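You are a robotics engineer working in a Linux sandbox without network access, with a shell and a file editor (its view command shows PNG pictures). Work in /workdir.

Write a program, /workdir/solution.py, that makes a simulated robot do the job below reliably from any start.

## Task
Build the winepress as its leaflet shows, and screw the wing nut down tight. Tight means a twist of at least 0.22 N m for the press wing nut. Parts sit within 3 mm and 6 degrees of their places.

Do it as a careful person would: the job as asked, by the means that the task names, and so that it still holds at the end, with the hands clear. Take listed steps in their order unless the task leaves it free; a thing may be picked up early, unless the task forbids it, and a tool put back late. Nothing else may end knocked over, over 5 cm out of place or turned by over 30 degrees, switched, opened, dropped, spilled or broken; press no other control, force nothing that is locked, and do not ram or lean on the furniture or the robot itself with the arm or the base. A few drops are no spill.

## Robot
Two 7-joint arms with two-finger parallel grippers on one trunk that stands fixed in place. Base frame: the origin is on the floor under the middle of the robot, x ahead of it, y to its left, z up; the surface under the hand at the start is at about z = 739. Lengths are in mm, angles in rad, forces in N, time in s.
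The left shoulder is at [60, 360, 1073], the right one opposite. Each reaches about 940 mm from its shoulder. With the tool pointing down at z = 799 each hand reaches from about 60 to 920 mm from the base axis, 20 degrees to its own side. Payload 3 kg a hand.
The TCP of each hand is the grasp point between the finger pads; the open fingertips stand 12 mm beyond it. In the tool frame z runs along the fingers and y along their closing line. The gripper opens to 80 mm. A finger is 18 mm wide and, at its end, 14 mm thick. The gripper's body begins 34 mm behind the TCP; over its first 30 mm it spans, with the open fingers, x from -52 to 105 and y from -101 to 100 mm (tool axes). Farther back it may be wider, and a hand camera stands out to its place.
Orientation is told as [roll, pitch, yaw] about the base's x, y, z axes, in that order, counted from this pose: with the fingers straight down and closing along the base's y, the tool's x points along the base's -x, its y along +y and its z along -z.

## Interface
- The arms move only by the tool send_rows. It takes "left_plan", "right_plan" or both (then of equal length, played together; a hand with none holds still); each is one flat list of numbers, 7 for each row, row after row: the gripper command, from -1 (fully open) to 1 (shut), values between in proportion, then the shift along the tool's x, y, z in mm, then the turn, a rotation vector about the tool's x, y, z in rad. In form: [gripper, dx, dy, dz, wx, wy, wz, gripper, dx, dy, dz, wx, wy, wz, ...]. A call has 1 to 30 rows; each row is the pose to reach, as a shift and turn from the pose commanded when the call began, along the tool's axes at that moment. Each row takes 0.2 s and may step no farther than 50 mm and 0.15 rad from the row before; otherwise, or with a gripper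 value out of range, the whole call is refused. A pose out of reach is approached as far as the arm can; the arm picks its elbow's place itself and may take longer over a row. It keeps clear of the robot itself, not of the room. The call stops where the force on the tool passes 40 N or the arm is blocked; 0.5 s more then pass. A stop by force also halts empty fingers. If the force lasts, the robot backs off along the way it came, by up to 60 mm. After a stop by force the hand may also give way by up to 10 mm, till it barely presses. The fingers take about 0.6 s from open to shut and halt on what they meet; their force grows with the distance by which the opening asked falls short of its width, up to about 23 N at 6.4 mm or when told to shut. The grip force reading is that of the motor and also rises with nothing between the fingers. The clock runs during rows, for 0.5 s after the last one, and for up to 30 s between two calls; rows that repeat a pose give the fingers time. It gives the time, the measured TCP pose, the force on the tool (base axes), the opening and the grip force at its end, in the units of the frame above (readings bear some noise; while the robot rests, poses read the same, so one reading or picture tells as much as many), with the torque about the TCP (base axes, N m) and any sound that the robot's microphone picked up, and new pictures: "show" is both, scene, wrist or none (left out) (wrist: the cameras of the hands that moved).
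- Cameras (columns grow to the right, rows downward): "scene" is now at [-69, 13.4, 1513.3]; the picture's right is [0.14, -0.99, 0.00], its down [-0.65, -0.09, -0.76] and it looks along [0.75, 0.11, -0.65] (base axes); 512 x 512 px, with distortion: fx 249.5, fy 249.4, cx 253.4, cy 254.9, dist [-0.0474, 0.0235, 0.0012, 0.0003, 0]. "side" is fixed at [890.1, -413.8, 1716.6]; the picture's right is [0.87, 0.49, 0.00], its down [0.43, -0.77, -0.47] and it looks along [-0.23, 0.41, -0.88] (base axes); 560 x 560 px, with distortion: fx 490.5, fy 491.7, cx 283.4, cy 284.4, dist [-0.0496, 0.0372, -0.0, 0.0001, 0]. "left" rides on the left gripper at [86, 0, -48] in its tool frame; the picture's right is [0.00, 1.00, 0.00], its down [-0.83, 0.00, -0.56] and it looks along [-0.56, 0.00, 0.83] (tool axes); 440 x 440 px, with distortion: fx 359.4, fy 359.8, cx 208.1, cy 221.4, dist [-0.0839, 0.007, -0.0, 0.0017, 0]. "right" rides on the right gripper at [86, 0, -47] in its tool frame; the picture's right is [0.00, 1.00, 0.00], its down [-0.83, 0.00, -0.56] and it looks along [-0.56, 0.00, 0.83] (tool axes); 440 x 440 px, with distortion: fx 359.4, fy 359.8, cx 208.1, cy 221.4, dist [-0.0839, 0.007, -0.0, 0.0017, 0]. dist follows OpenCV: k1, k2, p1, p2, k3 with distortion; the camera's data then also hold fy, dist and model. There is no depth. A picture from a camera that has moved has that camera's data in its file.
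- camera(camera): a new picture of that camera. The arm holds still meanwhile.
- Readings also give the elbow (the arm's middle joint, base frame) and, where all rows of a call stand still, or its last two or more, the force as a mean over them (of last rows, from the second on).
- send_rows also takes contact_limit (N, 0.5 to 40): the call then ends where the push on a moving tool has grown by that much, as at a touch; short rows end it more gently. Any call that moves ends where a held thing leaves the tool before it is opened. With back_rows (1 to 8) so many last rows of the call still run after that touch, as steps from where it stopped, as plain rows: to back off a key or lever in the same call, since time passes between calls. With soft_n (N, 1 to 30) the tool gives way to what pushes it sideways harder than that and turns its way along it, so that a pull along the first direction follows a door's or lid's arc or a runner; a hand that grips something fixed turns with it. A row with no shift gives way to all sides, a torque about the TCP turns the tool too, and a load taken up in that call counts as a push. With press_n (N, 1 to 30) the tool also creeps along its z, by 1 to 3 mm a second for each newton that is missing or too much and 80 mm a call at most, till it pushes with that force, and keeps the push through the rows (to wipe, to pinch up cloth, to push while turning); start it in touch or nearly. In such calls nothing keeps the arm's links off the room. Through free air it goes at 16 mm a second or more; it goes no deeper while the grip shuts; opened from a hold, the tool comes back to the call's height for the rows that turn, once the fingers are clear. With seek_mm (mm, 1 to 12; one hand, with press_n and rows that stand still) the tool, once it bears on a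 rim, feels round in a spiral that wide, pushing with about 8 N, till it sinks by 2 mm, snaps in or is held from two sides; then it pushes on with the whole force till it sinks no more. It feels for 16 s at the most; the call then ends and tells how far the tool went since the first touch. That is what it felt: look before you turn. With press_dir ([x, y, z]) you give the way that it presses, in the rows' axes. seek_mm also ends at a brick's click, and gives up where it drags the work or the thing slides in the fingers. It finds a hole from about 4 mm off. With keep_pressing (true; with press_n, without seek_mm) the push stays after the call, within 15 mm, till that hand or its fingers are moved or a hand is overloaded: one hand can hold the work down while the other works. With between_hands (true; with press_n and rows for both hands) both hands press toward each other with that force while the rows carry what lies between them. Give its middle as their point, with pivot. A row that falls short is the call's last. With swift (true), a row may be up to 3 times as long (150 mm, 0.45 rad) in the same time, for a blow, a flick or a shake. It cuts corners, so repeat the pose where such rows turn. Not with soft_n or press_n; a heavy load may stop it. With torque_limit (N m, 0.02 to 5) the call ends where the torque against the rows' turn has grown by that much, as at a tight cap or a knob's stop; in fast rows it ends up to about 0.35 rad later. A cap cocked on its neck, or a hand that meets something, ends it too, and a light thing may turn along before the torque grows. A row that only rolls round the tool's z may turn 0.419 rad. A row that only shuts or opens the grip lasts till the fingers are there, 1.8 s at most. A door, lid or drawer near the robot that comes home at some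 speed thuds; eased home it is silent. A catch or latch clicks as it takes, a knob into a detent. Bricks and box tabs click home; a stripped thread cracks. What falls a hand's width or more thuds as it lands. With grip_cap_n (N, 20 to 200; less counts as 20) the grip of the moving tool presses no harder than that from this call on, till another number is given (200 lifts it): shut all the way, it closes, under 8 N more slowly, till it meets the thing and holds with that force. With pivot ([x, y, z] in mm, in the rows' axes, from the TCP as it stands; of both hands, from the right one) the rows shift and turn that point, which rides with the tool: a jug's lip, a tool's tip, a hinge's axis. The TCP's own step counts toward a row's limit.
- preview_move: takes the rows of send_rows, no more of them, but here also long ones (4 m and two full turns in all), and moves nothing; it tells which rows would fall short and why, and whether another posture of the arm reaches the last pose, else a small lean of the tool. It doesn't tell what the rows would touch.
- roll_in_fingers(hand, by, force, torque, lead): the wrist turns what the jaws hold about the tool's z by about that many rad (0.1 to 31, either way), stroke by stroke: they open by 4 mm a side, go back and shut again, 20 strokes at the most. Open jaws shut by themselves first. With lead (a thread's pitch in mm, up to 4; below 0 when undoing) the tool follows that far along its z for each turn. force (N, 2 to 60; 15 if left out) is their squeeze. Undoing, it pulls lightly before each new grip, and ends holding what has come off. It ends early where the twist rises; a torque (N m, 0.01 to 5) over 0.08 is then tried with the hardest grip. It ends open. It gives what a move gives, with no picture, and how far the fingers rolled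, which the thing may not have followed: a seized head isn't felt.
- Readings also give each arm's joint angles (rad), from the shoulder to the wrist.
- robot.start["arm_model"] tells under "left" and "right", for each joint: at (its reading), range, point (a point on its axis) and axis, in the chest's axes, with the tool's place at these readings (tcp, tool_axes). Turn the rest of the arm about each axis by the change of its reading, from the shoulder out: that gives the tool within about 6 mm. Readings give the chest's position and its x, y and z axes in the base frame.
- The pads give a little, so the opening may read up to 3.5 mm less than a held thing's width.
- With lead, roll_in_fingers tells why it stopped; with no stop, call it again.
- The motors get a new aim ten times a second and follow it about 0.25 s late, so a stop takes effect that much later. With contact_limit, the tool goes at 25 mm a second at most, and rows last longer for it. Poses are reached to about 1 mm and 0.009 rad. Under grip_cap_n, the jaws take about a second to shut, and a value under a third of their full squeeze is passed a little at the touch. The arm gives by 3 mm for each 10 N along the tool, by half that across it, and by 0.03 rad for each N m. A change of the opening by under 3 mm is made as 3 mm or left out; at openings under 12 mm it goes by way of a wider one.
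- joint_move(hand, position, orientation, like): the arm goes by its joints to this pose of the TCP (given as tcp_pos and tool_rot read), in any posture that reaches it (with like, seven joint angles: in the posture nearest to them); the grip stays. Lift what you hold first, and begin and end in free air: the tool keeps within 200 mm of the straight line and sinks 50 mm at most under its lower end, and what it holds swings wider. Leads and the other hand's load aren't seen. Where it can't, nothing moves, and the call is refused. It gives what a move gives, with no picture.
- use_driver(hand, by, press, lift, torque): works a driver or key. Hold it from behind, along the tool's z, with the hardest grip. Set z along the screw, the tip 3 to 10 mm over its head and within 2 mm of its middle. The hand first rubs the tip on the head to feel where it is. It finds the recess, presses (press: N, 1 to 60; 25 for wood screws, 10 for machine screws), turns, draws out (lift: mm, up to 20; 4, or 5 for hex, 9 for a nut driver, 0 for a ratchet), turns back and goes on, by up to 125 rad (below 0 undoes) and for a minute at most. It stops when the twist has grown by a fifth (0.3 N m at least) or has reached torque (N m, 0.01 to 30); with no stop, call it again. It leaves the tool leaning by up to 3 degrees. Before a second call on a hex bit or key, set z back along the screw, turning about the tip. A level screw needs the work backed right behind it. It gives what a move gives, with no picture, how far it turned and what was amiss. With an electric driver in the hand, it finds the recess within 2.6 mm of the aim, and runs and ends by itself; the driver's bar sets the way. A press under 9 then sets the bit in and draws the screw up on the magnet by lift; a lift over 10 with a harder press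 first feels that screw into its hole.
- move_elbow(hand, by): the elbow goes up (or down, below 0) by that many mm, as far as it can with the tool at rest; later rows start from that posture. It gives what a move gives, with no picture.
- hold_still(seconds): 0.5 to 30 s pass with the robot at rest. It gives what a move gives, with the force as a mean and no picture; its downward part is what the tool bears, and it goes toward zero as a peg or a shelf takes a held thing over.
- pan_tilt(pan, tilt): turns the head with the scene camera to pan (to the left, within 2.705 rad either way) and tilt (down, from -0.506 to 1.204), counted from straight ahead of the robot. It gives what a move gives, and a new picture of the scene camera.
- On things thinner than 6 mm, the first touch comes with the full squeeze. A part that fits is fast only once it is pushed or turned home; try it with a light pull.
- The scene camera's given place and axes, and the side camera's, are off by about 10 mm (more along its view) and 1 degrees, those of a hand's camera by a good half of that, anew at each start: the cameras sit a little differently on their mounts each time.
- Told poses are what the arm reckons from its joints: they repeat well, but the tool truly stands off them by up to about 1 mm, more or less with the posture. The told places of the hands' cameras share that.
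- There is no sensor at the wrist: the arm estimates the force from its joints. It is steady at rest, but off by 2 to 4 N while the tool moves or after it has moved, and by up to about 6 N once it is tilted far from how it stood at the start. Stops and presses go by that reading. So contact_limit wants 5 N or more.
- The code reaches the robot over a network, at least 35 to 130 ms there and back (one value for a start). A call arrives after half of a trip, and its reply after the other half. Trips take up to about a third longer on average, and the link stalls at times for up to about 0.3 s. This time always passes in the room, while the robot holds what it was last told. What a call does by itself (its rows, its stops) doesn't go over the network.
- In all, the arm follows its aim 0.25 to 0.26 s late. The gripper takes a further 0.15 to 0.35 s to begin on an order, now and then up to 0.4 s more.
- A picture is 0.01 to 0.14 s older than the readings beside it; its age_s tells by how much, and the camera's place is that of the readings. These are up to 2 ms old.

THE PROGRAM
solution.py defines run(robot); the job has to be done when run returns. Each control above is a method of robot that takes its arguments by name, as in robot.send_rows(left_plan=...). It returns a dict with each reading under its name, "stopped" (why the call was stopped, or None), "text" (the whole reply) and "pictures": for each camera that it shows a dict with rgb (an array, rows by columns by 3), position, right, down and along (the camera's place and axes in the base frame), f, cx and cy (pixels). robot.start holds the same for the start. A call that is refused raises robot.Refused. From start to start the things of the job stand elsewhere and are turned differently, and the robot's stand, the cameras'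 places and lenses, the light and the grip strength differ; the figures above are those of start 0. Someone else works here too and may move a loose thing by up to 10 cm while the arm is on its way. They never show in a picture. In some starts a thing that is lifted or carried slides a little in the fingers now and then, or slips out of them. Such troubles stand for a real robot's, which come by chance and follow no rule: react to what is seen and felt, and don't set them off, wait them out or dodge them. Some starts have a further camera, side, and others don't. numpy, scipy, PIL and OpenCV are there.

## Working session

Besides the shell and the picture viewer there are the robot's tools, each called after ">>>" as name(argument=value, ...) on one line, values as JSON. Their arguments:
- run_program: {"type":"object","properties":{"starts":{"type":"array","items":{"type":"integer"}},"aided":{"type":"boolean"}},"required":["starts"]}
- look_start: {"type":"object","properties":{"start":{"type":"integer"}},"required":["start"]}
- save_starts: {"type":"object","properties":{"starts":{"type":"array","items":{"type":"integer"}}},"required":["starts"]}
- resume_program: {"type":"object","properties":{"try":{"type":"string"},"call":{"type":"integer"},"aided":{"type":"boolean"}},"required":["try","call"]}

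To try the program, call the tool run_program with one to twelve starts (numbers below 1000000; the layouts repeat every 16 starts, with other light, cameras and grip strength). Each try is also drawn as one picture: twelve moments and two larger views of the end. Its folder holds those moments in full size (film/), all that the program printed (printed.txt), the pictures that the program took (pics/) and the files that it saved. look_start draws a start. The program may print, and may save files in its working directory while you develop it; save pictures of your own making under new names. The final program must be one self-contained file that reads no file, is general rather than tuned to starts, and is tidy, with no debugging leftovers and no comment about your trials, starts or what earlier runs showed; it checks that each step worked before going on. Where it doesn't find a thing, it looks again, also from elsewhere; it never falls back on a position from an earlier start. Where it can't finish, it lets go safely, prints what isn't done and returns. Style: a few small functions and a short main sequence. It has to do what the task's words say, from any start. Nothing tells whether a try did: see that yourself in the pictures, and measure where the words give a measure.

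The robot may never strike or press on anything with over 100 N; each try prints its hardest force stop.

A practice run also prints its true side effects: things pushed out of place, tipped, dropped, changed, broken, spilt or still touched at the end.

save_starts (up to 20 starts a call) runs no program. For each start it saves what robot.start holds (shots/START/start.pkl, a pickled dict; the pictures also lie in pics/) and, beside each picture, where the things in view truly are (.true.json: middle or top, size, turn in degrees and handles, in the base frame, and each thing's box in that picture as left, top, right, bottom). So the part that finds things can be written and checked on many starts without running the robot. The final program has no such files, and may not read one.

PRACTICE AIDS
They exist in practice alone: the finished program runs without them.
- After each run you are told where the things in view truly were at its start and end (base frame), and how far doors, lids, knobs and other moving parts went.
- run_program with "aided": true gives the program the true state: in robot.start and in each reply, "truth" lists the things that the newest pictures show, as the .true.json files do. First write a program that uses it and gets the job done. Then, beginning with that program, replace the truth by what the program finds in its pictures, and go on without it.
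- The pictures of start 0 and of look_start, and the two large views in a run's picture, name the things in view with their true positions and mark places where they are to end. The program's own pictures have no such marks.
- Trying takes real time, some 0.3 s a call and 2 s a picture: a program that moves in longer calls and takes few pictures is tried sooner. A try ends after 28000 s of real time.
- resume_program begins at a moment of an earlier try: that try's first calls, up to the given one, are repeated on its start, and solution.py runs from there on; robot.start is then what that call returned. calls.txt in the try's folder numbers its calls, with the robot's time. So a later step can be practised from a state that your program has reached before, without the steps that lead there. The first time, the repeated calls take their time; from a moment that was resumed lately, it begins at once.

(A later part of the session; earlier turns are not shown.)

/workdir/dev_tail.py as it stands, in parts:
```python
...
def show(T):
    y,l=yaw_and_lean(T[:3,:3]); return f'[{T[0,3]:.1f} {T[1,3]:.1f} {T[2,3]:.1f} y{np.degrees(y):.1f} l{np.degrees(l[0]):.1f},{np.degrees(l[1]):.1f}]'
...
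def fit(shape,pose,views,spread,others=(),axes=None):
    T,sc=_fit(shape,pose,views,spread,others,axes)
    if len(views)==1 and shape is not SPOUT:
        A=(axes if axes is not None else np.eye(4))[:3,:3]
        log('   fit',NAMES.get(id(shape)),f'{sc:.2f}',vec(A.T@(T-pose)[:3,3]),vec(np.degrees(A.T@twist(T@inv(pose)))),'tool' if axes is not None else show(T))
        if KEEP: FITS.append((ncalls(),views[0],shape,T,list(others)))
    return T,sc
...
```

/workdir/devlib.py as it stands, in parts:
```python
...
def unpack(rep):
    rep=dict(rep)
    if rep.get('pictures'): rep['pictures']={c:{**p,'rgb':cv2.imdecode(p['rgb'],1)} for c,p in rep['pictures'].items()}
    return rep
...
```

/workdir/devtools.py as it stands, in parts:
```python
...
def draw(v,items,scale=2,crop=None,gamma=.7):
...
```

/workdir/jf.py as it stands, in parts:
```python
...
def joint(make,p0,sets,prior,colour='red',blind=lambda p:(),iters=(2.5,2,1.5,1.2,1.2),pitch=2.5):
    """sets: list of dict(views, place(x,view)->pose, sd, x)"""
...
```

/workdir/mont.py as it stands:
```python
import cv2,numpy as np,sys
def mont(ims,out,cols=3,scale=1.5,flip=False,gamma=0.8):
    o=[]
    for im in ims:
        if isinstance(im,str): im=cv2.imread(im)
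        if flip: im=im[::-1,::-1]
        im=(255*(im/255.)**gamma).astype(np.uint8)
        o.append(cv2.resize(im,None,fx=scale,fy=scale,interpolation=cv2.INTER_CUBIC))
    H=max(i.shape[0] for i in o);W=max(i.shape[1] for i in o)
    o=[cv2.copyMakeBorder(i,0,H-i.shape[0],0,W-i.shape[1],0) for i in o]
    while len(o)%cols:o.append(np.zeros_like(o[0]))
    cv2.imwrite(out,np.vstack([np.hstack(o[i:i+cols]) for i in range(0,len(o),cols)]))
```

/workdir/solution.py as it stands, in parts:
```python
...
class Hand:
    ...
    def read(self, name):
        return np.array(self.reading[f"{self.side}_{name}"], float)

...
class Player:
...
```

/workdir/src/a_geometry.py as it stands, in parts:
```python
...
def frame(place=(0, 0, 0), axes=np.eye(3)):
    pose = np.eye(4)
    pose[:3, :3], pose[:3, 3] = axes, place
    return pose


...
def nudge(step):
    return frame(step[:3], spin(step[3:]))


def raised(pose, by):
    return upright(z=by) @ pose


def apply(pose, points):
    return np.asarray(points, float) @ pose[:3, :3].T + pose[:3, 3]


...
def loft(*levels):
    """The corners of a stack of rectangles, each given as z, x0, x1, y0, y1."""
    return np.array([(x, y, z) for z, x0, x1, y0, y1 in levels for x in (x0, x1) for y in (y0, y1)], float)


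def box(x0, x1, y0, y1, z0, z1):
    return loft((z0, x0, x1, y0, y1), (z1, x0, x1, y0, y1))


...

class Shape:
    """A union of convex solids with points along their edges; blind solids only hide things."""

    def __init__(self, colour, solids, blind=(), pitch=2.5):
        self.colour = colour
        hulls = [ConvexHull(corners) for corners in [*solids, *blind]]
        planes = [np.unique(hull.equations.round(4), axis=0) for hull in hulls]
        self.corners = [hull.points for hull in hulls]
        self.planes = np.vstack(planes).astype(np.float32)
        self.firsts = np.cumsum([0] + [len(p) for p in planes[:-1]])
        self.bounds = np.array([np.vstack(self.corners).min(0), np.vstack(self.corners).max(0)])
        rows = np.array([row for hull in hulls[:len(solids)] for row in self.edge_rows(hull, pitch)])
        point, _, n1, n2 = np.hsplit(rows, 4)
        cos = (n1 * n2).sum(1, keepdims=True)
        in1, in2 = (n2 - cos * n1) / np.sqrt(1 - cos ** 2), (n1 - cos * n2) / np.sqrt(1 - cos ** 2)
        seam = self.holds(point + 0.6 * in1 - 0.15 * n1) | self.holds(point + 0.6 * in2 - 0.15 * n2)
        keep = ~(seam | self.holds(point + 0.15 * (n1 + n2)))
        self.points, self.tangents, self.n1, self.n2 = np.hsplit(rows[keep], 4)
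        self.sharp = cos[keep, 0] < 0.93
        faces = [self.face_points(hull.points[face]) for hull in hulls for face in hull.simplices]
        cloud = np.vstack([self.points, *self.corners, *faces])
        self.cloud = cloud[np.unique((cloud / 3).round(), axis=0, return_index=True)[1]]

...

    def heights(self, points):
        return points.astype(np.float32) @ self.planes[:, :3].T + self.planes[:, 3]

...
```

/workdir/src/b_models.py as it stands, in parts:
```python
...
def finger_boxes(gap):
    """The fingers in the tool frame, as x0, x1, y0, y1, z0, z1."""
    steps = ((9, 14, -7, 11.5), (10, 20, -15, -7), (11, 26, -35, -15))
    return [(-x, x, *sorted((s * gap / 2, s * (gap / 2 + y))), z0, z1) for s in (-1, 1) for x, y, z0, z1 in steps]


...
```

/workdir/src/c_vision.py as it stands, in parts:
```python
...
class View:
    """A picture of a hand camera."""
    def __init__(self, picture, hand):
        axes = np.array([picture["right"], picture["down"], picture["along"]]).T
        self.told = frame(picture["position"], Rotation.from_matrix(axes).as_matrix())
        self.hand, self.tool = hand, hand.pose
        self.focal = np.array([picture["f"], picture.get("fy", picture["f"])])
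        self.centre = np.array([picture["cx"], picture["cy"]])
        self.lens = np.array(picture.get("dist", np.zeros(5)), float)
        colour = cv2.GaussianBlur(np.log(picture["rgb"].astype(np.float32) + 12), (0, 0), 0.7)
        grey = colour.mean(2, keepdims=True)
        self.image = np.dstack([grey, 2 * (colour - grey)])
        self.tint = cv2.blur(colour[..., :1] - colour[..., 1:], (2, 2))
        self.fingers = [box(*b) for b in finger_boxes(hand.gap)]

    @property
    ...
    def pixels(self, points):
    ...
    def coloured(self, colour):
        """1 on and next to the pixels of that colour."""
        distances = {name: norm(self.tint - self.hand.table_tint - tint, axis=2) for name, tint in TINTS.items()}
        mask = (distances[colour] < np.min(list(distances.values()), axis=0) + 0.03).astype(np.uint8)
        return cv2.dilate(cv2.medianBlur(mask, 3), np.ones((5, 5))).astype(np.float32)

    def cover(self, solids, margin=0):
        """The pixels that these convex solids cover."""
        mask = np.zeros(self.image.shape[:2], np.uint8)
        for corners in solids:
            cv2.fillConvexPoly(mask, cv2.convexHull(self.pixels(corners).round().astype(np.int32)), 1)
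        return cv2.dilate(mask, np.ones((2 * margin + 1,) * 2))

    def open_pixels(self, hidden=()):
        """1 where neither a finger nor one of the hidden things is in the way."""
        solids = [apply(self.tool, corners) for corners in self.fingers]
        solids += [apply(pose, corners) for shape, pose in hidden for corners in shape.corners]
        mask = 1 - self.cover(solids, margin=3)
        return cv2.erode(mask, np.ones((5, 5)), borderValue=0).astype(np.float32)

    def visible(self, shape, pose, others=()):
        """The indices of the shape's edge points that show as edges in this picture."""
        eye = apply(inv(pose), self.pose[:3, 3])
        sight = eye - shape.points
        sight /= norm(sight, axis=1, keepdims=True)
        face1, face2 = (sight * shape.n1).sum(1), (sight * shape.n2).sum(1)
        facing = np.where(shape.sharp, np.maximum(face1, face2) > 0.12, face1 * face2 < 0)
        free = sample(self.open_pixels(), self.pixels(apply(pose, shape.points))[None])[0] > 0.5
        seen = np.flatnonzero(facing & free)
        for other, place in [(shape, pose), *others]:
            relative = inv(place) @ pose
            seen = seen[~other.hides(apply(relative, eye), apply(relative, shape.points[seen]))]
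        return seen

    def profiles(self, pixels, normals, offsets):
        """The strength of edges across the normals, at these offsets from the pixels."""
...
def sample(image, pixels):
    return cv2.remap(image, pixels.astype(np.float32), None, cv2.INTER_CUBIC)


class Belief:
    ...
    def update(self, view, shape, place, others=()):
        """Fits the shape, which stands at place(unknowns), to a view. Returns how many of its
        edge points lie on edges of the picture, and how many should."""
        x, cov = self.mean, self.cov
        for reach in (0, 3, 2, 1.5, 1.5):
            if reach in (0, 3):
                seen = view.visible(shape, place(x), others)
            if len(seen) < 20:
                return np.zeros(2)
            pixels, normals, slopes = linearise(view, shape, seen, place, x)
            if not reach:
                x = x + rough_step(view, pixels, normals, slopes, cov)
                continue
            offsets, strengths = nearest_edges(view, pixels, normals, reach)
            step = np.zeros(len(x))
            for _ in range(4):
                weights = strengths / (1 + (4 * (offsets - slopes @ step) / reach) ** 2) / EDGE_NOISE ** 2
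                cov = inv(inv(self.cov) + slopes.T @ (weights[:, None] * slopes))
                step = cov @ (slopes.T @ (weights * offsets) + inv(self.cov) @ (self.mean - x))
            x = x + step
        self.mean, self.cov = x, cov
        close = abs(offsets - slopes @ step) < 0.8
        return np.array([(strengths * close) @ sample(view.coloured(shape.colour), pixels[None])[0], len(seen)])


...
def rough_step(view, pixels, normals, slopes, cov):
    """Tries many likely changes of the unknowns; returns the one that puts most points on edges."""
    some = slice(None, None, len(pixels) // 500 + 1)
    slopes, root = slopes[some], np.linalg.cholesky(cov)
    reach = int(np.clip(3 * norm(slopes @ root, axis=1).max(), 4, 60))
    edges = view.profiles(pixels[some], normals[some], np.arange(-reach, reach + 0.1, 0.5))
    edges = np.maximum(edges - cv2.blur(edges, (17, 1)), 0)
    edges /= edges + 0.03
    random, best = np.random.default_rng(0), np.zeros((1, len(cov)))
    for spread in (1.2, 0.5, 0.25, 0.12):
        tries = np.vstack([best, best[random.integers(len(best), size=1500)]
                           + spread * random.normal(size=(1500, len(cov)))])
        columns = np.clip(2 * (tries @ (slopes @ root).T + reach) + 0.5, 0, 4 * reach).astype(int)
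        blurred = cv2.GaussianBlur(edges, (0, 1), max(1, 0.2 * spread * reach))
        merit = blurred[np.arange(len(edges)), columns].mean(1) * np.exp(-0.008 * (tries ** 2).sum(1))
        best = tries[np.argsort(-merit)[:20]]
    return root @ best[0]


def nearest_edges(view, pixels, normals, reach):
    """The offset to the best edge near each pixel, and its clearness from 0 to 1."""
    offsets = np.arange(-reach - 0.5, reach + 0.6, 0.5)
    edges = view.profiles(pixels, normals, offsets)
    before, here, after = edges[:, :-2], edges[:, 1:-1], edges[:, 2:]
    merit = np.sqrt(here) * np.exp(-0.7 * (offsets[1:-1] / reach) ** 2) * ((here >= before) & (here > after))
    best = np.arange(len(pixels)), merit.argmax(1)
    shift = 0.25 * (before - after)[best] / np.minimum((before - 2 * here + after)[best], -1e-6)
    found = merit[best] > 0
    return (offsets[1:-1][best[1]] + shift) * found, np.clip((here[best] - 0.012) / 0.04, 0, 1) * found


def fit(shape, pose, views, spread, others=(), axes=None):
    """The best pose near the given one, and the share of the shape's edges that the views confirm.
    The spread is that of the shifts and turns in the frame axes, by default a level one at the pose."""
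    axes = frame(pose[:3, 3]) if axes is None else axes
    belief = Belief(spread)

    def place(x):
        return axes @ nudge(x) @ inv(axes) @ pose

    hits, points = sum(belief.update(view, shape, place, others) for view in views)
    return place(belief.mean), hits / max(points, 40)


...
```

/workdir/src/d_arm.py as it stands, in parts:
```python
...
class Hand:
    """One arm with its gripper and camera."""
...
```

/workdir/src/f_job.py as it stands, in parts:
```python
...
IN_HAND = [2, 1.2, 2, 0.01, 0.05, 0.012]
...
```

View /workdir/v/a.png

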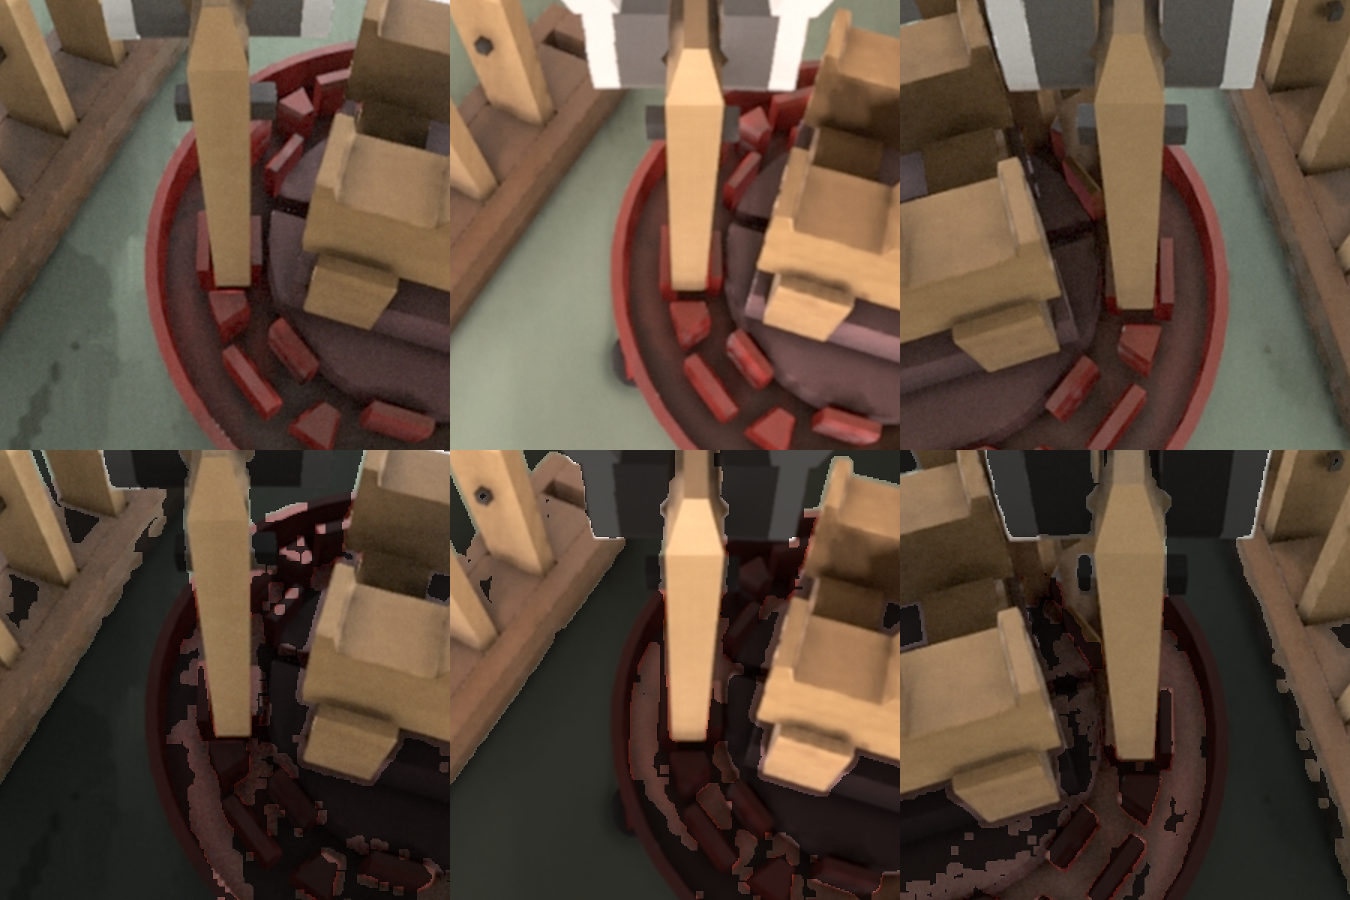

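```bash
cd /workdir && cat > xf.py <<'E'
"""xf.py run...: replays runs and stores every single-view fit in fits/RUN.pkl"""
import sys,os,pickle
os.environ['OMP_NUM_THREADS']='1'; os.environ['OPENBLAS_NUM_THREADS']='1'
from devtools import *
os.makedirs('fits',exist_ok=True)
for run in sys.argv[1:]:
    run_dir='runs/'+run
    st,calls,marks=pickle.load(open(run_dir+'/rec.pkl','rb'))
    G={'__name__':'x'}; exec(open(run_dir+'/solution.py').read(),G); base=G['BASE']
    n,m=marks[0]
    G['RESUME']=m; P=Player(run_dir+'/rec.pkl',n-base); G['Player']=Player; G['Diverged']=Diverged
    out=[]; f0=G['fit']; N=G['NAMES']
    def fit_(shape,pose,views,spread,others=(),axes=None):
        T,sc=f0(shape,pose,views,spread,others,axes); v=views[0]
        if len(views)==1: out.append(dict(run=run,call=P.i+base,png=calls[P.i-1][2],side=v.hand.side,reading={k:x for k,x in v.hand.reading.items() if k not in('pictures','text')},mount=v.hand.mount,tint=v.hand.table_tint,shape=N[id(shape)],pose=pose,spread=spread,others=[(N[id(s)],p) for s,p in others],axes=axes,T=T,score=sc,by=sys._getframe(1).f_code.co_name))
        return T,sc
    G['fit']=fit_
    G['run'](P); print(run,len(out),G['LOG'][-1][:100],flush=True)
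    pickle.dump(out,open(f'fits/{run}.pkl','wb'))
E
(timeout 570 python xf.py 018_start22 018_start20 018_start19 > o1.txt 2>&1 & timeout 570 python xf.py 018_start17 018_start21 018_start23 > o2.txt 2>&1; wait); cat o1.txt o2.txt
```

```text
018_start22 207 1216    stands [-0.4 0.5 161.9 y-67.3 l-0.4,-0.3]
EXC Trouble('the stave was not found again') at run:1282 run:1171 fill:1119 relocate:938
018_start20 56  422 EXC Trouble('the stave was not found again') at run:1282 run:1171 fill:1119 relocate:938
EXC Trouble('the left hand finds no free way') at run:1282 run:1171 fill:1117 relocate:933 look_at:922 travel:838
018_start19 56  340 EXC Trouble('the left hand finds no free way') at run:1282 run:1171 fill:1117 relocate:933 look
EXC Trouble('the stave was not found again') at run:1282 run:1171 fill:1119 relocate:938
018_start17 63  431 EXC Trouble('the stave was not found again') at run:1282 run:1171 fill:1119 relocate:938
EXC Trouble('the stave was not found again') at run:1282 run:1171 fill:1119 relocate:938
018_start21 79  566 EXC Trouble('the stave was not found again') at run:1282 run:1171 fill:1119 relocate:938
EXC Trouble('the right hand finds no free way') at run:1282 run:1171 fill:1112 put:1046 carry:1035 travel:838
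018_start23 60  423 EXC Trouble('the right hand finds no free way') at run:1282 run:1171 fill:1112 put:1046 carry:1
```

```bash
cd /workdir && cat >> devtools.py <<'E'
def load_fits(pattern='fits/*.pkl'):
    out=[]; G=globals()
    for f in sorted(glob.glob('/workdir/'+pattern)):
        for d in pickle.load(open(f,'rb')):
            class R: start={**d['reading']}
            h=Hand(R,d['side']); h.mount=d['mount']; h.table_tint=d['tint']
            p=unpack(d['png'])['pictures'][d['side']]; v=View(p,h); v.rgb=p['rgb']
            d.update(view=v,S=G[d['shape']],O=[(G[s],q) for s,q in d['others']]); out.append(d)
    return out
E
cat > js.py <<'E'
from jf import joint
from devtools import *
F=[d for d in load_fits() if d['shape']=='STAVE' and d['score']>.74]
print(len(F))
def make(p):
    hexa=np.array([(s*p['sl'],p['sr']*np.cos(a),p['sz']+p['sr']*np.sin(a)) for s in(-1,1) for a in np.arange(6)*pi/3+PH])
    return [loft((p['z0'],-p['t'],p['t'],-p['w'],p['w']),(p['tz'],-p['t'],p['t'],-p['w'],p['w']),(p['h'],-p['tt'],p['tt'],-p['tw'],p['tw'])),hexa]
for PH in (0,pi/6):
  sets=[]
  for d in F:
    A=d['axes'] if d['axes'] is not None else frame(d['T'][:3,3])
    sets.append(dict(views=[d['view']],place=(lambda x,v,A=A,T=d['T']:A@nudge(x)@inv(A)@T),sd=[2,2,2,.02,.02,.02],x=np.zeros(6),others=d['O']))
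  p,shape=joint(make,dict(z0=0,t=5,w=17,tz=89,h=98,tt=2,tw=13,sl=10.7,sr=3.5,sz=63),sets,dict(z0=.01,h=.01),colour='wood',pitch=1.5,iters=(2.5,2,1.5,1.2))
  for by in('take','line_up','inspect'):
    k=[i for i,d in enumerate(F) if d['by']==by]; print(by,len(k),np.mean([sets[i]['x'][:3] for i in k],0), np.mean([fit(shape,sets[i]['place'](sets[i]['x'],0),[F[i]['view']],[.3]*3+[.003]*3,F[i]['O'])[1] for i in k[::2]]),np.mean([F[i]['score'] for i in k[::2]]))
ims=[draw(F[i]['view'],[(shape,sets[i]['place'](sets[i]['x'],0))],3,450) for i in (0,1,2,3,4,5)]
mont(ims,'v/a.png',3,1,gamma=1)
E
time python js.py
```

```text
67
z0=0.00(0.01) t=5.11(0.01) w=16.99(0.04) tz=88.99(0.09) h=98.00(0.01) tt=2.01(0.01) tw=12.97(0.05) sl=10.56(0.04) sr=4.11(0.05) sz=63.33(0.12)
take 23 [0.012 0.146 0.045] 0.8605636754425389 0.8614712197838044
line_up 24 [-0.462  0.002  0.346] 0.8426442334233442 0.8598164585443494
inspect 20 [-0.028  0.135 -0.104] 0.8156147845663029 0.8426986549617619
z0=0.00(0.01) t=5.11(0.01) w=17.00(0.04) tz=89.00(0.09) h=98.00(0.01) tt=2.01(0.01) tw=12.97(0.05) sl=10.62(0.04) sr=3.45(0.04) sz=63.41(0.12)
take 23 [0.004 0.16  0.077] 0.8740256455304324 0.8614712197838044
line_up 24 [-0.467  0.004  0.427] 0.8373129642514648 0.8598164585443494
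inspect 20 [-0.041  0.161 -0.072] 0.8342999220647147 0.8426986549617619
real	0m21.678s
user	0m23.982s
sys	0m2.979s
```

View /workdir/v/a.png

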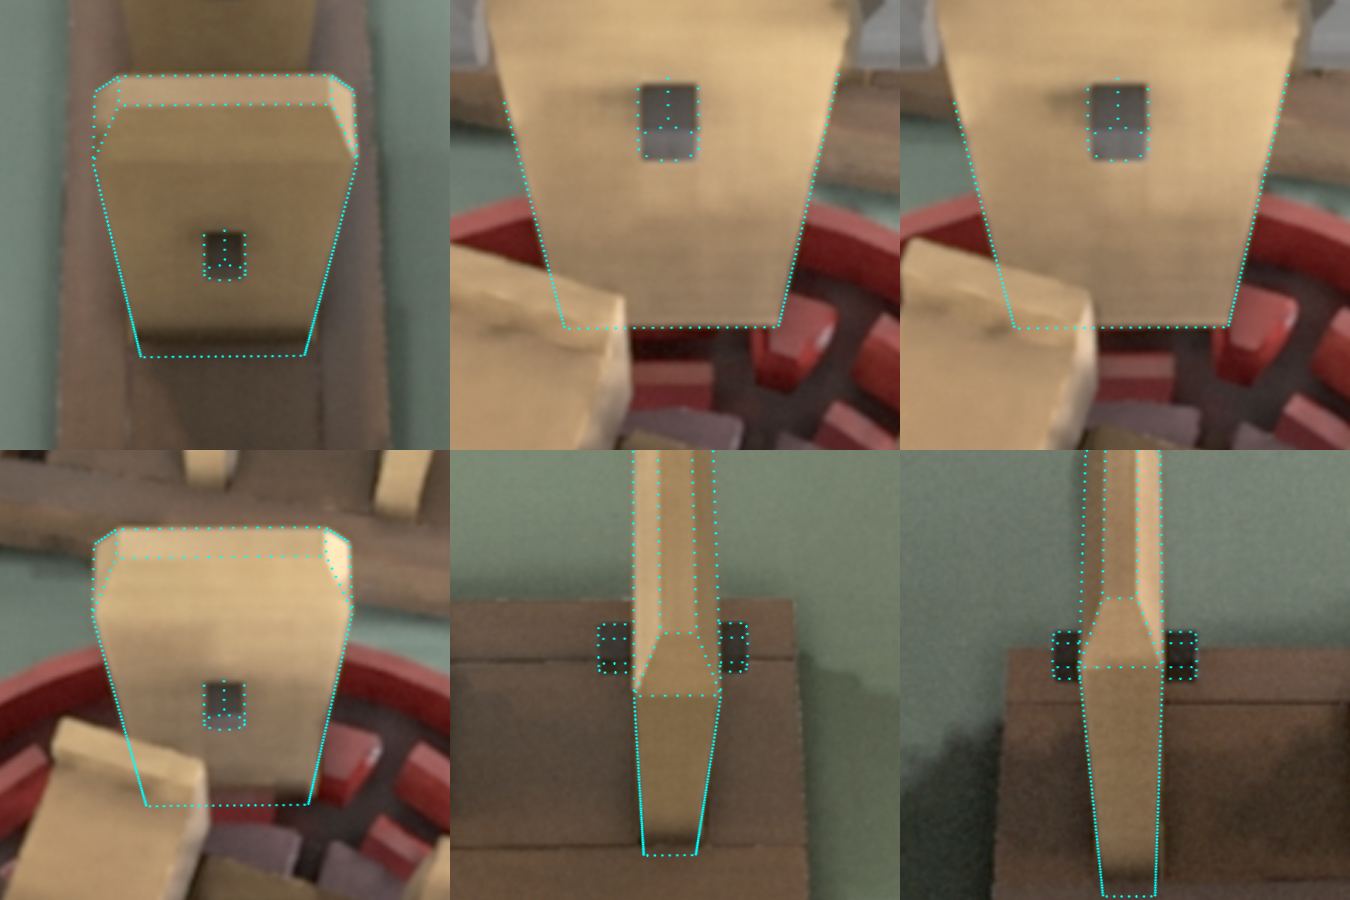

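```bash
cd /workdir && cat > tf.py <<'E'
import os; os.environ['OMP_NUM_THREADS']='1'; os.environ['OPENBLAS_NUM_THREADS']='1'
import devtools as D
from devtools import *
cv2.setNumThreads(1)
F=[d for d in load_fits() if d['by']=='line_up']
def make(SAT=.03,K=150,PRI=.008,widths=(.25,.15,.08,.04,0,0),gate=0,balance=0):
  def rough_step(view, pixels, normals, slopes, cov):
    some = slice(None, None, len(pixels) // 400 + 1)
    root = np.linalg.cholesky(cov); slopes = slopes[some] @ root
    reach = int(np.clip(3 * norm(slopes, axis=1).max(), 4, 60))
    offsets = np.arange(-reach, reach + 0.1, 0.5, np.float32)
    edges = view.profiles(pixels[some], normals[some], offsets)
    edges = np.maximum(edges - cv2.blur(edges, (17, 1)), 0)
    edges /= edges + SAT
    if gate: edges*=1-gate+gate*sample(view.coloured(COL),pixels[some][:,None]+offsets[:,None]*normals[some][:,None])
    rows=np.arange(len(edges)); eye=np.eye(len(cov))
    tries=1.3*np.random.default_rng(0).normal(size=(K,len(cov)))*np.linspace(0,1,K)[:,None]**.3
    outer=(slopes[:,:,None]*slopes[:,None]).reshape(len(edges),-1)
    for w in widths:
        width=max(.6,w*reach*.5)
        dens,mom=(cv2.GaussianBlur(e,(0,1),2*width) for e in (edges,edges*offsets))
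        for _ in range(3):
            col=np.clip(2*(tries@slopes.T+reach)+.5,0,4*reach).astype(int)
            W=dens[rows,col]; 
            lam=2*PRI*W.sum(1)*width**2
            tries=np.linalg.solve((W@outer).reshape(K,len(cov),-1)+(lam[:,None,None]+1e-6)*eye,(mom[rows,col]@slopes)[...,None])[...,0]
    merit=W.mean(1)*np.exp(-PRI*(tries**2).sum(1))
    return root@tries[merit.argmax()]
  return rough_step
def trial(step,spread,n=2,only=None):
    global COL
    D.rough_step=step; rng=np.random.default_rng(1); res={}; t0=time.time(); bad=[]
    for d in F:
        if d['score']<.74 or (only and d['shape']!=only): continue
        A=d['axes']; COL=d['S'].colour
        for k in range(n):
            P=raised(A@nudge(rng.normal(size=6)*[1.3,.8,.8,.005,.03,.005])@inv(A)@d['T'],rng.uniform(0,7))
            T,sc=fit(d['S'],P,[d['view']],spread,d['O'],A)
            e=norm(apply(T,[0,0,0])-apply(d['T'],[0,0,0])); res.setdefault(d['shape'],[]).append(e)
            if e>1.5: bad.append((d['run'][-2:],d['call'],round(e,1),round(sc,2),round(d['score'],2)))
    print({k:f'{np.mean(np.array(v)>1.5):.2f}/{len(v)}' for k,v in res.items()},round(time.time()-t0),bad[:8],flush=True)
if __name__=='__main__':
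    old=D.rough_step; W=[2.5,1.2,3.5,.01,.05,.012]
    if sys.argv[1]=='a':
        trial(old,IN_HAND); trial(old,W); trial(make(),W); trial(make(SAT=.1),W)
    else:
        trial(make(SAT=.06,gate=.7),W); trial(make(SAT=.06,widths=(.12,.08,.04,0,0),K=400),W); trial(make(SAT=.06,widths=(.06,.04,0,0),K=600,PRI=.004),W)
E
(timeout 570 python tf.py a > o1.txt 2>&1 & timeout 570 python tf.py b > o2.txt 2>&1; wait); cat o1.txt o2.txt
```

```text
{'BOARD': '0.00/34', 'BLOCK': '0.04/56', 'STAVE': '0.17/48'} 13 [('21', 436, np.float64(5.8), np.float64(0.89), np.float64(0.85)), ('22', 189, np.float64(3.8), np.float64(0.29), np.float64(0.82)), ('22', 250, np.float64(2.6), np.float64(0.47), np.float64(0.74)), ('22', 392, np.float64(9.0), np.float64(0.92), np.float64(0.83)), ('22', 461, np.float64(3.3), np.float64(0.84), np.float64(0.8)), ('22', 461, np.float64(3.3), np.float64(0.82), np.float64(0.8)), ('22', 464, np.float64(3.5), np.float64(0.82), np.float64(0.84)), ('22', 464, np.float64(3.3), np.float64(0.81), np.float64(0.84))]
{'BOARD': '0.00/34', 'BLOCK': '0.05/56', 'STAVE': '0.10/48'} 10 [('21', 169, np.float64(2.2), np.float64(0.42), np.float64(0.8)), ('21', 436, np.float64(5.8), np.float64(0.9), np.float64(0.85)), ('22', 189, np.float64(3.8), np.float64(0.29), np.float64(0.82)), ('22', 250, np.float64(2.7), np.float64(0.5), np.float64(0.74)), ('22', 392, np.float64(8.9), np.float64(0.92), np.float64(0.83)), ('22', 461, np.float64(3.3), np.float64(0.82), np.float64(0.8)), ('22', 464, np.float64(3.5), np.float64(0.82), np.float64(0.84)), ('22', 702, np.float64(6.7), np.float64(0.75), np.float64(0.82))]
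{'BOARD': '0.00/34', 'BLOCK': '0.05/56', 'STAVE': '0.10/48'} 10 [('21', 169, np.float64(1.8), np.float64(0.48), np.float64(0.8)), ('22', 189, np.float64(2.6), np.float64(0.32), np.float64(0.82)), ('22', 250, np.float64(2.6), np.float64(0.49), np.float64(0.74)), ('22', 392, np.float64(9.0), np.float64(0.92), np.float64(0.83)), ('22', 461, np.float64(3.3), np.float64(0.84), np.float64(0.8)), ('22', 461, np.float64(3.3), np.float64(0.82), np.float64(0.8)), ('22', 464, np.float64(3.5), np.float64(0.82), np.float64(0.84)), ('22', 702, np.float64(6.5), np.float64(0.76), np.float64(0.82))]
```

```bash
cd /workdir && cat o2.txt | cut -c1-300; sed -i 's/round(e,1),round(sc,2),round(d\[.score.\],2)/f"{e:.1f} {sc:.2f} {d[\x27score\x27]:.2f}"/' tf.py && cat > s1.py <<'E'
from tf import *
ims=[]; W=[2.5,1.2,3.5,.01,.05,.012]; rng=np.random.default_rng(1)
for d in F:
    if (d['run'][-2:],d['call']) in (('22',392),('21',436),('22',461)):
        A=d['axes']; ims.append(draw(d['view'],[(d['S'],d['T'])],3,700))
        for k in range(40):
            P=raised(A@nudge(rng.normal(size=6)*[1.3,.8,.8,.005,.03,.005])@inv(A)@d['T'],rng.uniform(0,7))
            T,sc=fit(d['S'],P,[d['view']],W,d['O'],A)
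            if norm(T[:3,3]-d['T'][:3,3])>3: break
        print(k,sc,show(d['T']),show(T)); ims.append(draw(d['view'],[(d['S'],T)],3,700))
mont(ims[0::2]+ims[1::2],'v/a.png',3,.65,gamma=1)
E
python s1.py
```

```text
{'BOARD': '0.00/34', 'BLOCK': '0.04/56', 'STAVE': '0.17/48'} 13 [('21', 436, np.float64(5.8), np.float64(0.89), np.float64(0.85)), ('22', 189, np.float64(3.8), np.float64(0.29), np.float64(0.82)), ('22', 250, np.float64(2.6), np.float64(0.47), np.float64(0.74)), ('22', 392, np.float64(9.0), np.float
{'BOARD': '0.00/34', 'BLOCK': '0.05/56', 'STAVE': '0.10/48'} 10 [('21', 169, np.float64(2.2), np.float64(0.42), np.float64(0.8)), ('21', 436, np.float64(5.8), np.float64(0.9), np.float64(0.85)), ('22', 189, np.float64(3.8), np.float64(0.29), np.float64(0.82)), ('22', 250, np.float64(2.7), np.float64
{'BOARD': '0.00/34', 'BLOCK': '0.05/56', 'STAVE': '0.10/48'} 10 [('21', 169, np.float64(1.8), np.float64(0.48), np.float64(0.8)), ('22', 189, np.float64(2.6), np.float64(0.32), np.float64(0.82)), ('22', 250, np.float64(2.6), np.float64(0.49), np.float64(0.74)), ('22', 392, np.float64(9.0), np.float6
0 0.899382073538644 [665.7 57.4 823.1 yaw -143.9 lean -0.3,-0.1] [665.0 58.4 828.9 yaw -143.9 lean 0.6,0.5]
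0 0.8528449270460341 [664.2 61.1 822.9 yaw -143.9 lean -0.4,0.0] [663.4 62.6 829.8 yaw -143.6 lean 0.6,0.6]
0 0.8240266653207632 [698.2 163.8 821.9 yaw -71.6 lean -1.0,-0.1] [697.6 165.3 824.7 yaw -71.7 lean 1.4,0.8]
```

View /workdir/v/a.png

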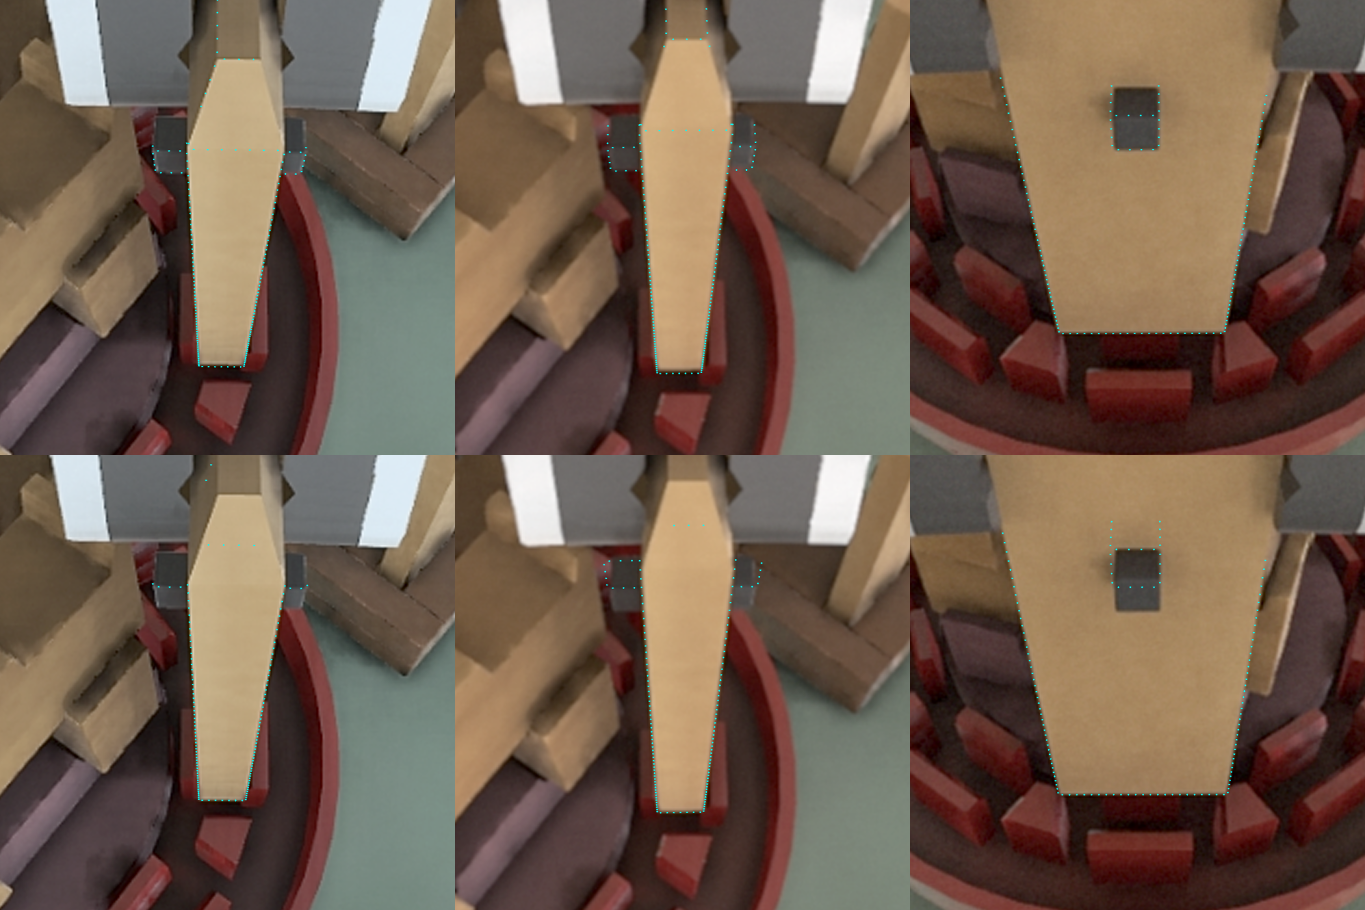

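```bash
cd /workdir && cp -r src old/src_ctx3 && python - <<'E'
import re
p='src/a_geometry.py'; s=open(p).read()
old=s[s.index('class Shape:'):s.index('        rows = np.array([row for hull')]
new='''class Solid:
    """A union of convex solids, each given by its corners."""

    def __init__(self, solids):
        self.corners, self.hulls = solids, [ConvexHull(corners) for corners in solids]
        planes = [np.unique(hull.equations.round(4), axis=0) for hull in self.hulls]
        self.planes = np.vstack(planes).astype(np.float32)
        self.firsts = np.cumsum([0] + [len(p) for p in planes[:-1]])
        self.bounds = np.array([np.vstack(solids).min(0), np.vstack(solids).max(0)])

@@METHODS@@

class Shape(Solid):
    """A solid with points along its edges and all over it; its blind solids only hide things."""

    def __init__(self, colour, solids, blind=(), pitch=2.5):
        super().__init__([*solids, *blind])
        self.colour, hulls = colour, self.hulls
'''
i=s.index('    def heights(self'); methods=s[i:].rstrip()+'\n'
s=s[:i].rstrip()+'\n\n\n'
s=s.replace(old,new.replace('@@METHODS@@',methods))
open(p,'w').write(s)
p='src/c_vision.py'; s=open(p).read()
s=s.replace('''        self.fingers = [box(*b) for b in finger_boxes(hand.gap)]
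''','''        self.fingers = Solid([box(*np.add(b, (-1.5, 1.5, 0, 0, -1, 1))) for b in finger_boxes(hand.gap)])
''')
s=s.replace('''        solids = [apply(self.tool, corners) for corners in self.fingers]
        solids += [apply(pose, corners) for shape, pose in hidden for corners in shape.corners]
        mask = 1 - self.cover(solids, margin=3)
''','''        things = [(self.fingers, self.tool), *hidden]
        mask = 1 - self.cover([apply(pose, corners) for shape, pose in things for corners in shape.corners], margin=3)
''')
s=s.replace('''        free = sample(self.open_pixels(), self.pixels(apply(pose, shape.points))[None])[0] > 0.5
        seen = np.flatnonzero(facing & free)
        for other, place in [(shape, pose), *others]:
''','''        pixels = self.pixels(apply(pose, shape.points))
        seen = np.flatnonzero(facing & ((pixels > 3) & (pixels < np.subtract(self.image.shape[1::-1], 4))).all(1))
        for other, place in [(self.fingers, self.tool), (shape, pose), *others]:
''')
open(p,'w').write(s)
p='tf.py'; s=open(p).read()
s=s.replace("    rows=np.arange(len(edges)); eye","    if balance: edges*=((slopes@inv(slopes.T@slopes+20*np.eye(len(cov)))*slopes).sum(1)**balance)[:,None]\n    rows=np.arange(len(edges)); eye")
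s=s[:s.index("    if sys.argv[1]=='a'")]+'''    if sys.argv[1]=='a':
        trial(old,W); trial(make(),W); trial(make(balance=1),W); trial(make(balance=.5),W)
    else:
        trial(make(SAT=.06,balance=1),W); trial(make(SAT=.06,widths=(.12,.08,.04,0,0),K=400,balance=1),W); trial(make(SAT=.06,widths=(.12,.08,.04,0,0),K=400,PRI=.004,balance=.7),W)
'''
s=s.replace("n=2,","n=3,").replace("bad[:8]","*bad[:6]")
open('tf.py','w').write(s)
E
sed -n 100,175p src/a_geometry.py; (timeout 570 python tf.py a > o1.txt 2>&1 & timeout 570 python tf.py b > o2.txt 2>&1; wait); cat o1.txt o2.txt
```

```text
    """A union of convex solids, each given by its corners."""

    def __init__(self, solids):
        self.corners, self.hulls = solids, [ConvexHull(corners) for corners in solids]
        planes = [np.unique(hull.equations.round(4), axis=0) for hull in self.hulls]
        self.planes = np.vstack(planes).astype(np.float32)
        self.firsts = np.cumsum([0] + [len(p) for p in planes[:-1]])
        self.bounds = np.array([np.vstack(solids).min(0), np.vstack(solids).max(0)])

    def heights(self, points):
        return points.astype(np.float32) @ self.planes[:, :3].T + self.planes[:, 3]

    def holds(self, points, margin=0.0):
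        return (np.maximum.reduceat(self.heights(points), self.firsts, axis=1) < margin).any(1)

    def hides(self, eye, points):
        """Which of the points the shape hides from the eye."""
        a, b = self.heights(points) + 0.08, self.heights(eye[None])
        with np.errstate(divide="ignore", invalid="ignore"):
            t = a / (a - b)
        enter = np.maximum.reduceat(np.where(a > 0, np.where(b > 0, 9, t), 0), self.firsts, axis=1)
        leave = np.minimum.reduceat(np.where((a <= 0) & (b > 0), t, 1), self.firsts, axis=1)
        return (enter < leave).any(1)


class Shape(Solid):
    """A solid with points along its edges and all over it; its blind solids only hide things."""

    def __init__(self, colour, solids, blind=(), pitch=2.5):
        super().__init__([*solids, *blind])
        self.colour, hulls = colour, self.hulls
        rows = np.array([row for hull in hulls[:len(solids)] for row in self.edge_rows(hull, pitch)])
        point, _, n1, n2 = np.hsplit(rows, 4)
        cos = (n1 * n2).sum(1, keepdims=True)
        in1, in2 = (n2 - cos * n1) / np.sqrt(1 - cos ** 2), (n1 - cos * n2) / np.sqrt(1 - cos ** 2)
        seam = self.holds(point + 0.6 * in1 - 0.15 * n1) | self.holds(point + 0.6 * in2 - 0.15 * n2)
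        keep = ~(seam | self.holds(point + 0.15 * (n1 + n2)))
        self.points, self.tangents, self.n1, self.n2 = np.hsplit(rows[keep], 4)
        self.sharp = cos[keep, 0] < 0.93
        faces = [self.face_points(hull.points[face]) for hull in hulls for face in hull.simplices]
        cloud = np.vstack([self.points, *self.corners, *faces])
        self.cloud = cloud[np.unique((cloud / 3).round(), axis=0, return_index=True)[1]]

    @staticmethod
    def edge_rows(hull, pitch):
        """Yields points on the hull's edges, each with its tangent and the two faces' normals."""
        for face, corner in product(range(len(hull.simplices)), range(3)):
            other = hull.neighbors[face, corner]
            n1, n2 = hull.equations[[face, other], :3]
            if other > face and n1 @ n2 < 0.9999:
                a, b = hull.points[np.delete(hull.simplices[face], corner)]
                count = round(norm(b - a) / pitch)
                for i in range(count):
                    yield [*(a + (b - a) * (i + 0.5) / count), *((b - a) / norm(b - a)), *n1, *n2]

    @staticmethod
    def face_points(triangle):
        count = int(np.sqrt(norm(np.cross(*(triangle[1:] - triangle[0])))) / 10)
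        shares = [(i, j, count - i - j) for i in range(count + 1) for j in range(count + 1 - i)]
        return np.array(shares) @ triangle / count if count else triangle


{'BOARD': '0.00/51', 'BLOCK': '0.02/84', 'STAVE': '0.11/72'} 14 ('20', 239, '1.8 0.50 0.76') ('21', 166, '14.8 0.22 0.78') ('22', 392, '9.3 0.73 0.83') ('22', 461, '3.4 0.82 0.80') ('22', 461, '3.4 0.81 0.80') ('22', 464, '3.5 0.82 0.84')
```

```bash
cd /workdir && wc o1.txt o2.txt; free -m; time python tf.py a; echo rc $?
```

```text
  0   0   0 o1.txt
  1  37 239 o2.txt
  1  37 239 total
               total        used        free      shared  buff/cache   available
Mem:            3984         317        3726          13         129        3667
Swap:              0           0           0
{'BOARD': '0.00/51', 'BLOCK': '0.02/84', 'STAVE': '0.17/72'} 14 ('17', 339, '5.9 0.77 0.88') ('20', 239, '1.8 0.48 0.76') ('21', 166, '4.3 0.44 0.78') ('22', 354, '5.4 0.79 0.82') ('22', 357, '4.9 0.84 0.90') ('22', 392, '4.9 0.70 0.83')
{'BOARD': '0.00/51', 'BLOCK': '0.02/84', 'STAVE': '0.28/72'} 15 ('17', 339, '4.9 0.82 0.88') ('17', 339, '4.9 0.81 0.88') ('20', 239, '1.8 0.50 0.76') ('21', 166, '1.6 0.51 0.78') ('22', 354, '5.4 0.79 0.82') ('22', 392, '9.3 0.72 0.83')
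{'BOARD': '0.00/51', 'BLOCK': '0.02/84', 'STAVE': '0.07/72'} 15 ('20', 239, '1.6 0.48 0.76') ('21', 166, '1.6 0.52 0.78') ('22', 392, '9.3 0.73 0.83') ('22', 461, '3.4 0.82 0.80') ('22', 464, '3.4 0.80 0.84') ('22', 762, '3.5 0.79 0.86')
{'BOARD': '0.00/51', 'BLOCK': '0.02/84', 'STAVE': '0.12/72'} 14 ('20', 239, '1.8 0.50 0.76') ('21', 166, '1.6 0.51 0.78') ('22', 392, '9.4 0.72 0.83') ('22', 461, '3.4 0.82 0.80') ('22', 461, '3.4 0.82 0.80') ('22', 464, '3.5 0.81 0.84')
rc 0
real	1m9.487s
user	1m5.287s
sys	0m2.236s
```

```bash
cd /workdir && python - <<'E'
s=open('devtools.py').read()
s=s.replace("def load_fits(pattern='fits/*.pkl'):","def load_fits(keep=lambda d:True,pattern='fits/*.pkl'):").replace("            class R: start={**d['reading']}","            if not keep(d): continue\n            class R: start={**d['reading']}")
open('devtools.py','w').write(s)
p='src/c_vision.py'; s=open(p).read()
old=s[s.index('def rough_step'):s.index('def nearest_edges')]
new='''def importance(slopes):
    """How much each edge point tells that the others don't; short edges get their say this way."""
    shares = (slopes @ inv(slopes.T @ slopes + 20 * np.eye(slopes.shape[1])) * slopes).sum(1) + 1e-9
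    return shares / shares.mean()


'''+old.replace("    edges /= edges + 0.03\n","    edges *= importance(slopes @ root)[:, None] / (edges + 0.03)\n")
s=s.replace(old,new)
s=s.replace('''        close = abs(offsets - slopes @ step) < 0.8
        return np.array([(strengths * close) @ sample(view.coloured(shape.colour), pixels[None])[0], len(seen)])''','''        hits = strengths * (abs(offsets - slopes @ step) < 0.8)
        self.w = np.mean(hits * importance(slopes @ root))
        return np.array([hits @ sample(view.coloured(shape.colour), pixels[None])[0], len(seen)])''').replace("        x, cov = self.mean, self.cov\n","        x, cov, root = self.mean, self.cov, np.linalg.cholesky(self.cov)\n        self.w=0\n")
s=s.replace("    return place(belief.mean), hits","    fit.w=belief.w\n    return place(belief.mean), hits")
open(p,'w').write(s)
s=open('tf.py').read()
s=s.replace("F=[d for d in load_fits() if d['by']=='line_up']","F=load_fits(lambda d:d['by']=='line_up')")
s=s.replace("T,sc=fit(d['S'],P,[d['view']],spread,d['O'],A)","""R=[]
            for dz in drops:
                T,sc=fit(d['S'],raised(P,-dz),[d['view']],spread,d['O'],A); R.append((fit.w-.002*dz,T))
            sc,T=max(R,key=lambda r:r[0]); fit(d['S'],d['T'],[d['view']],[.3]*3+[.003]*3 if 0 else spread,d['O'],A); d['w']=fit.w""").replace("n=3,","n=2,drops=(0,),").replace("{d['score']:.2f}","{d['w']:.2f}")
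s=s[:s.index("    if sys.argv[1]=='a'")]+'''    if sys.argv[1]=='a':
        trial(old,W); trial(old,IN_HAND,drops=(0,4,8)); trial(old,[1.5,1,1.5,.01,.04,.012],drops=(0,3,6,9))
    else:
        trial(make(balance=1),IN_HAND,drops=(0,4,8)); trial(make(balance=1),[1.5,1,1.5,.01,.04,.012],drops=(0,3,6,9))
'''
open('tf.py','w').write(s)
E
(timeout 570 python tf.py a > o1.txt 2>&1 & timeout 570 python tf.py b > o2.txt 2>&1; wait); cat o1.txt o2.txt
```

```text
{'BOARD': '0.00/34', 'BLOCK': '0.07/56', 'STAVE': '0.08/48'} 18 ('19', 181, '2.1 0.72 0.83') ('21', 436, '7.6 0.48 0.90') ('22', 189, '3.8 0.35 0.85') ('22', 392, '9.7 0.56 0.78') ('22', 461, '3.3 0.76 0.75') ('22', 562, '3.6 0.69 0.78')
{'BOARD': '0.00/34', 'BLOCK': '0.00/56', 'STAVE': '0.06/48'} 37 ('22', 461, '3.4 0.78 0.72') ('22', 464, '3.7 0.77 0.77') ('22', 534, '2.5 0.69 0.63')
{'BOARD': '0.00/34', 'BLOCK': '0.00/56', 'STAVE': '0.02/48'} 43 ('22', 464, '4.1 0.73 0.72')
{'BOARD': '0.00/34', 'BLOCK': '0.00/56', 'STAVE': '0.06/48'} 35 ('22', 461, '3.4 0.80 0.72') ('22', 464, '3.7 0.77 0.73') ('22', 534, '1.9 0.67 0.63')
{'BOARD': '0.00/34', 'BLOCK': '0.00/56', 'STAVE': '0.04/48'} 43 ('22', 461, '3.5 0.81 0.73') ('22', 499, '1.5 0.83 0.80')
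```

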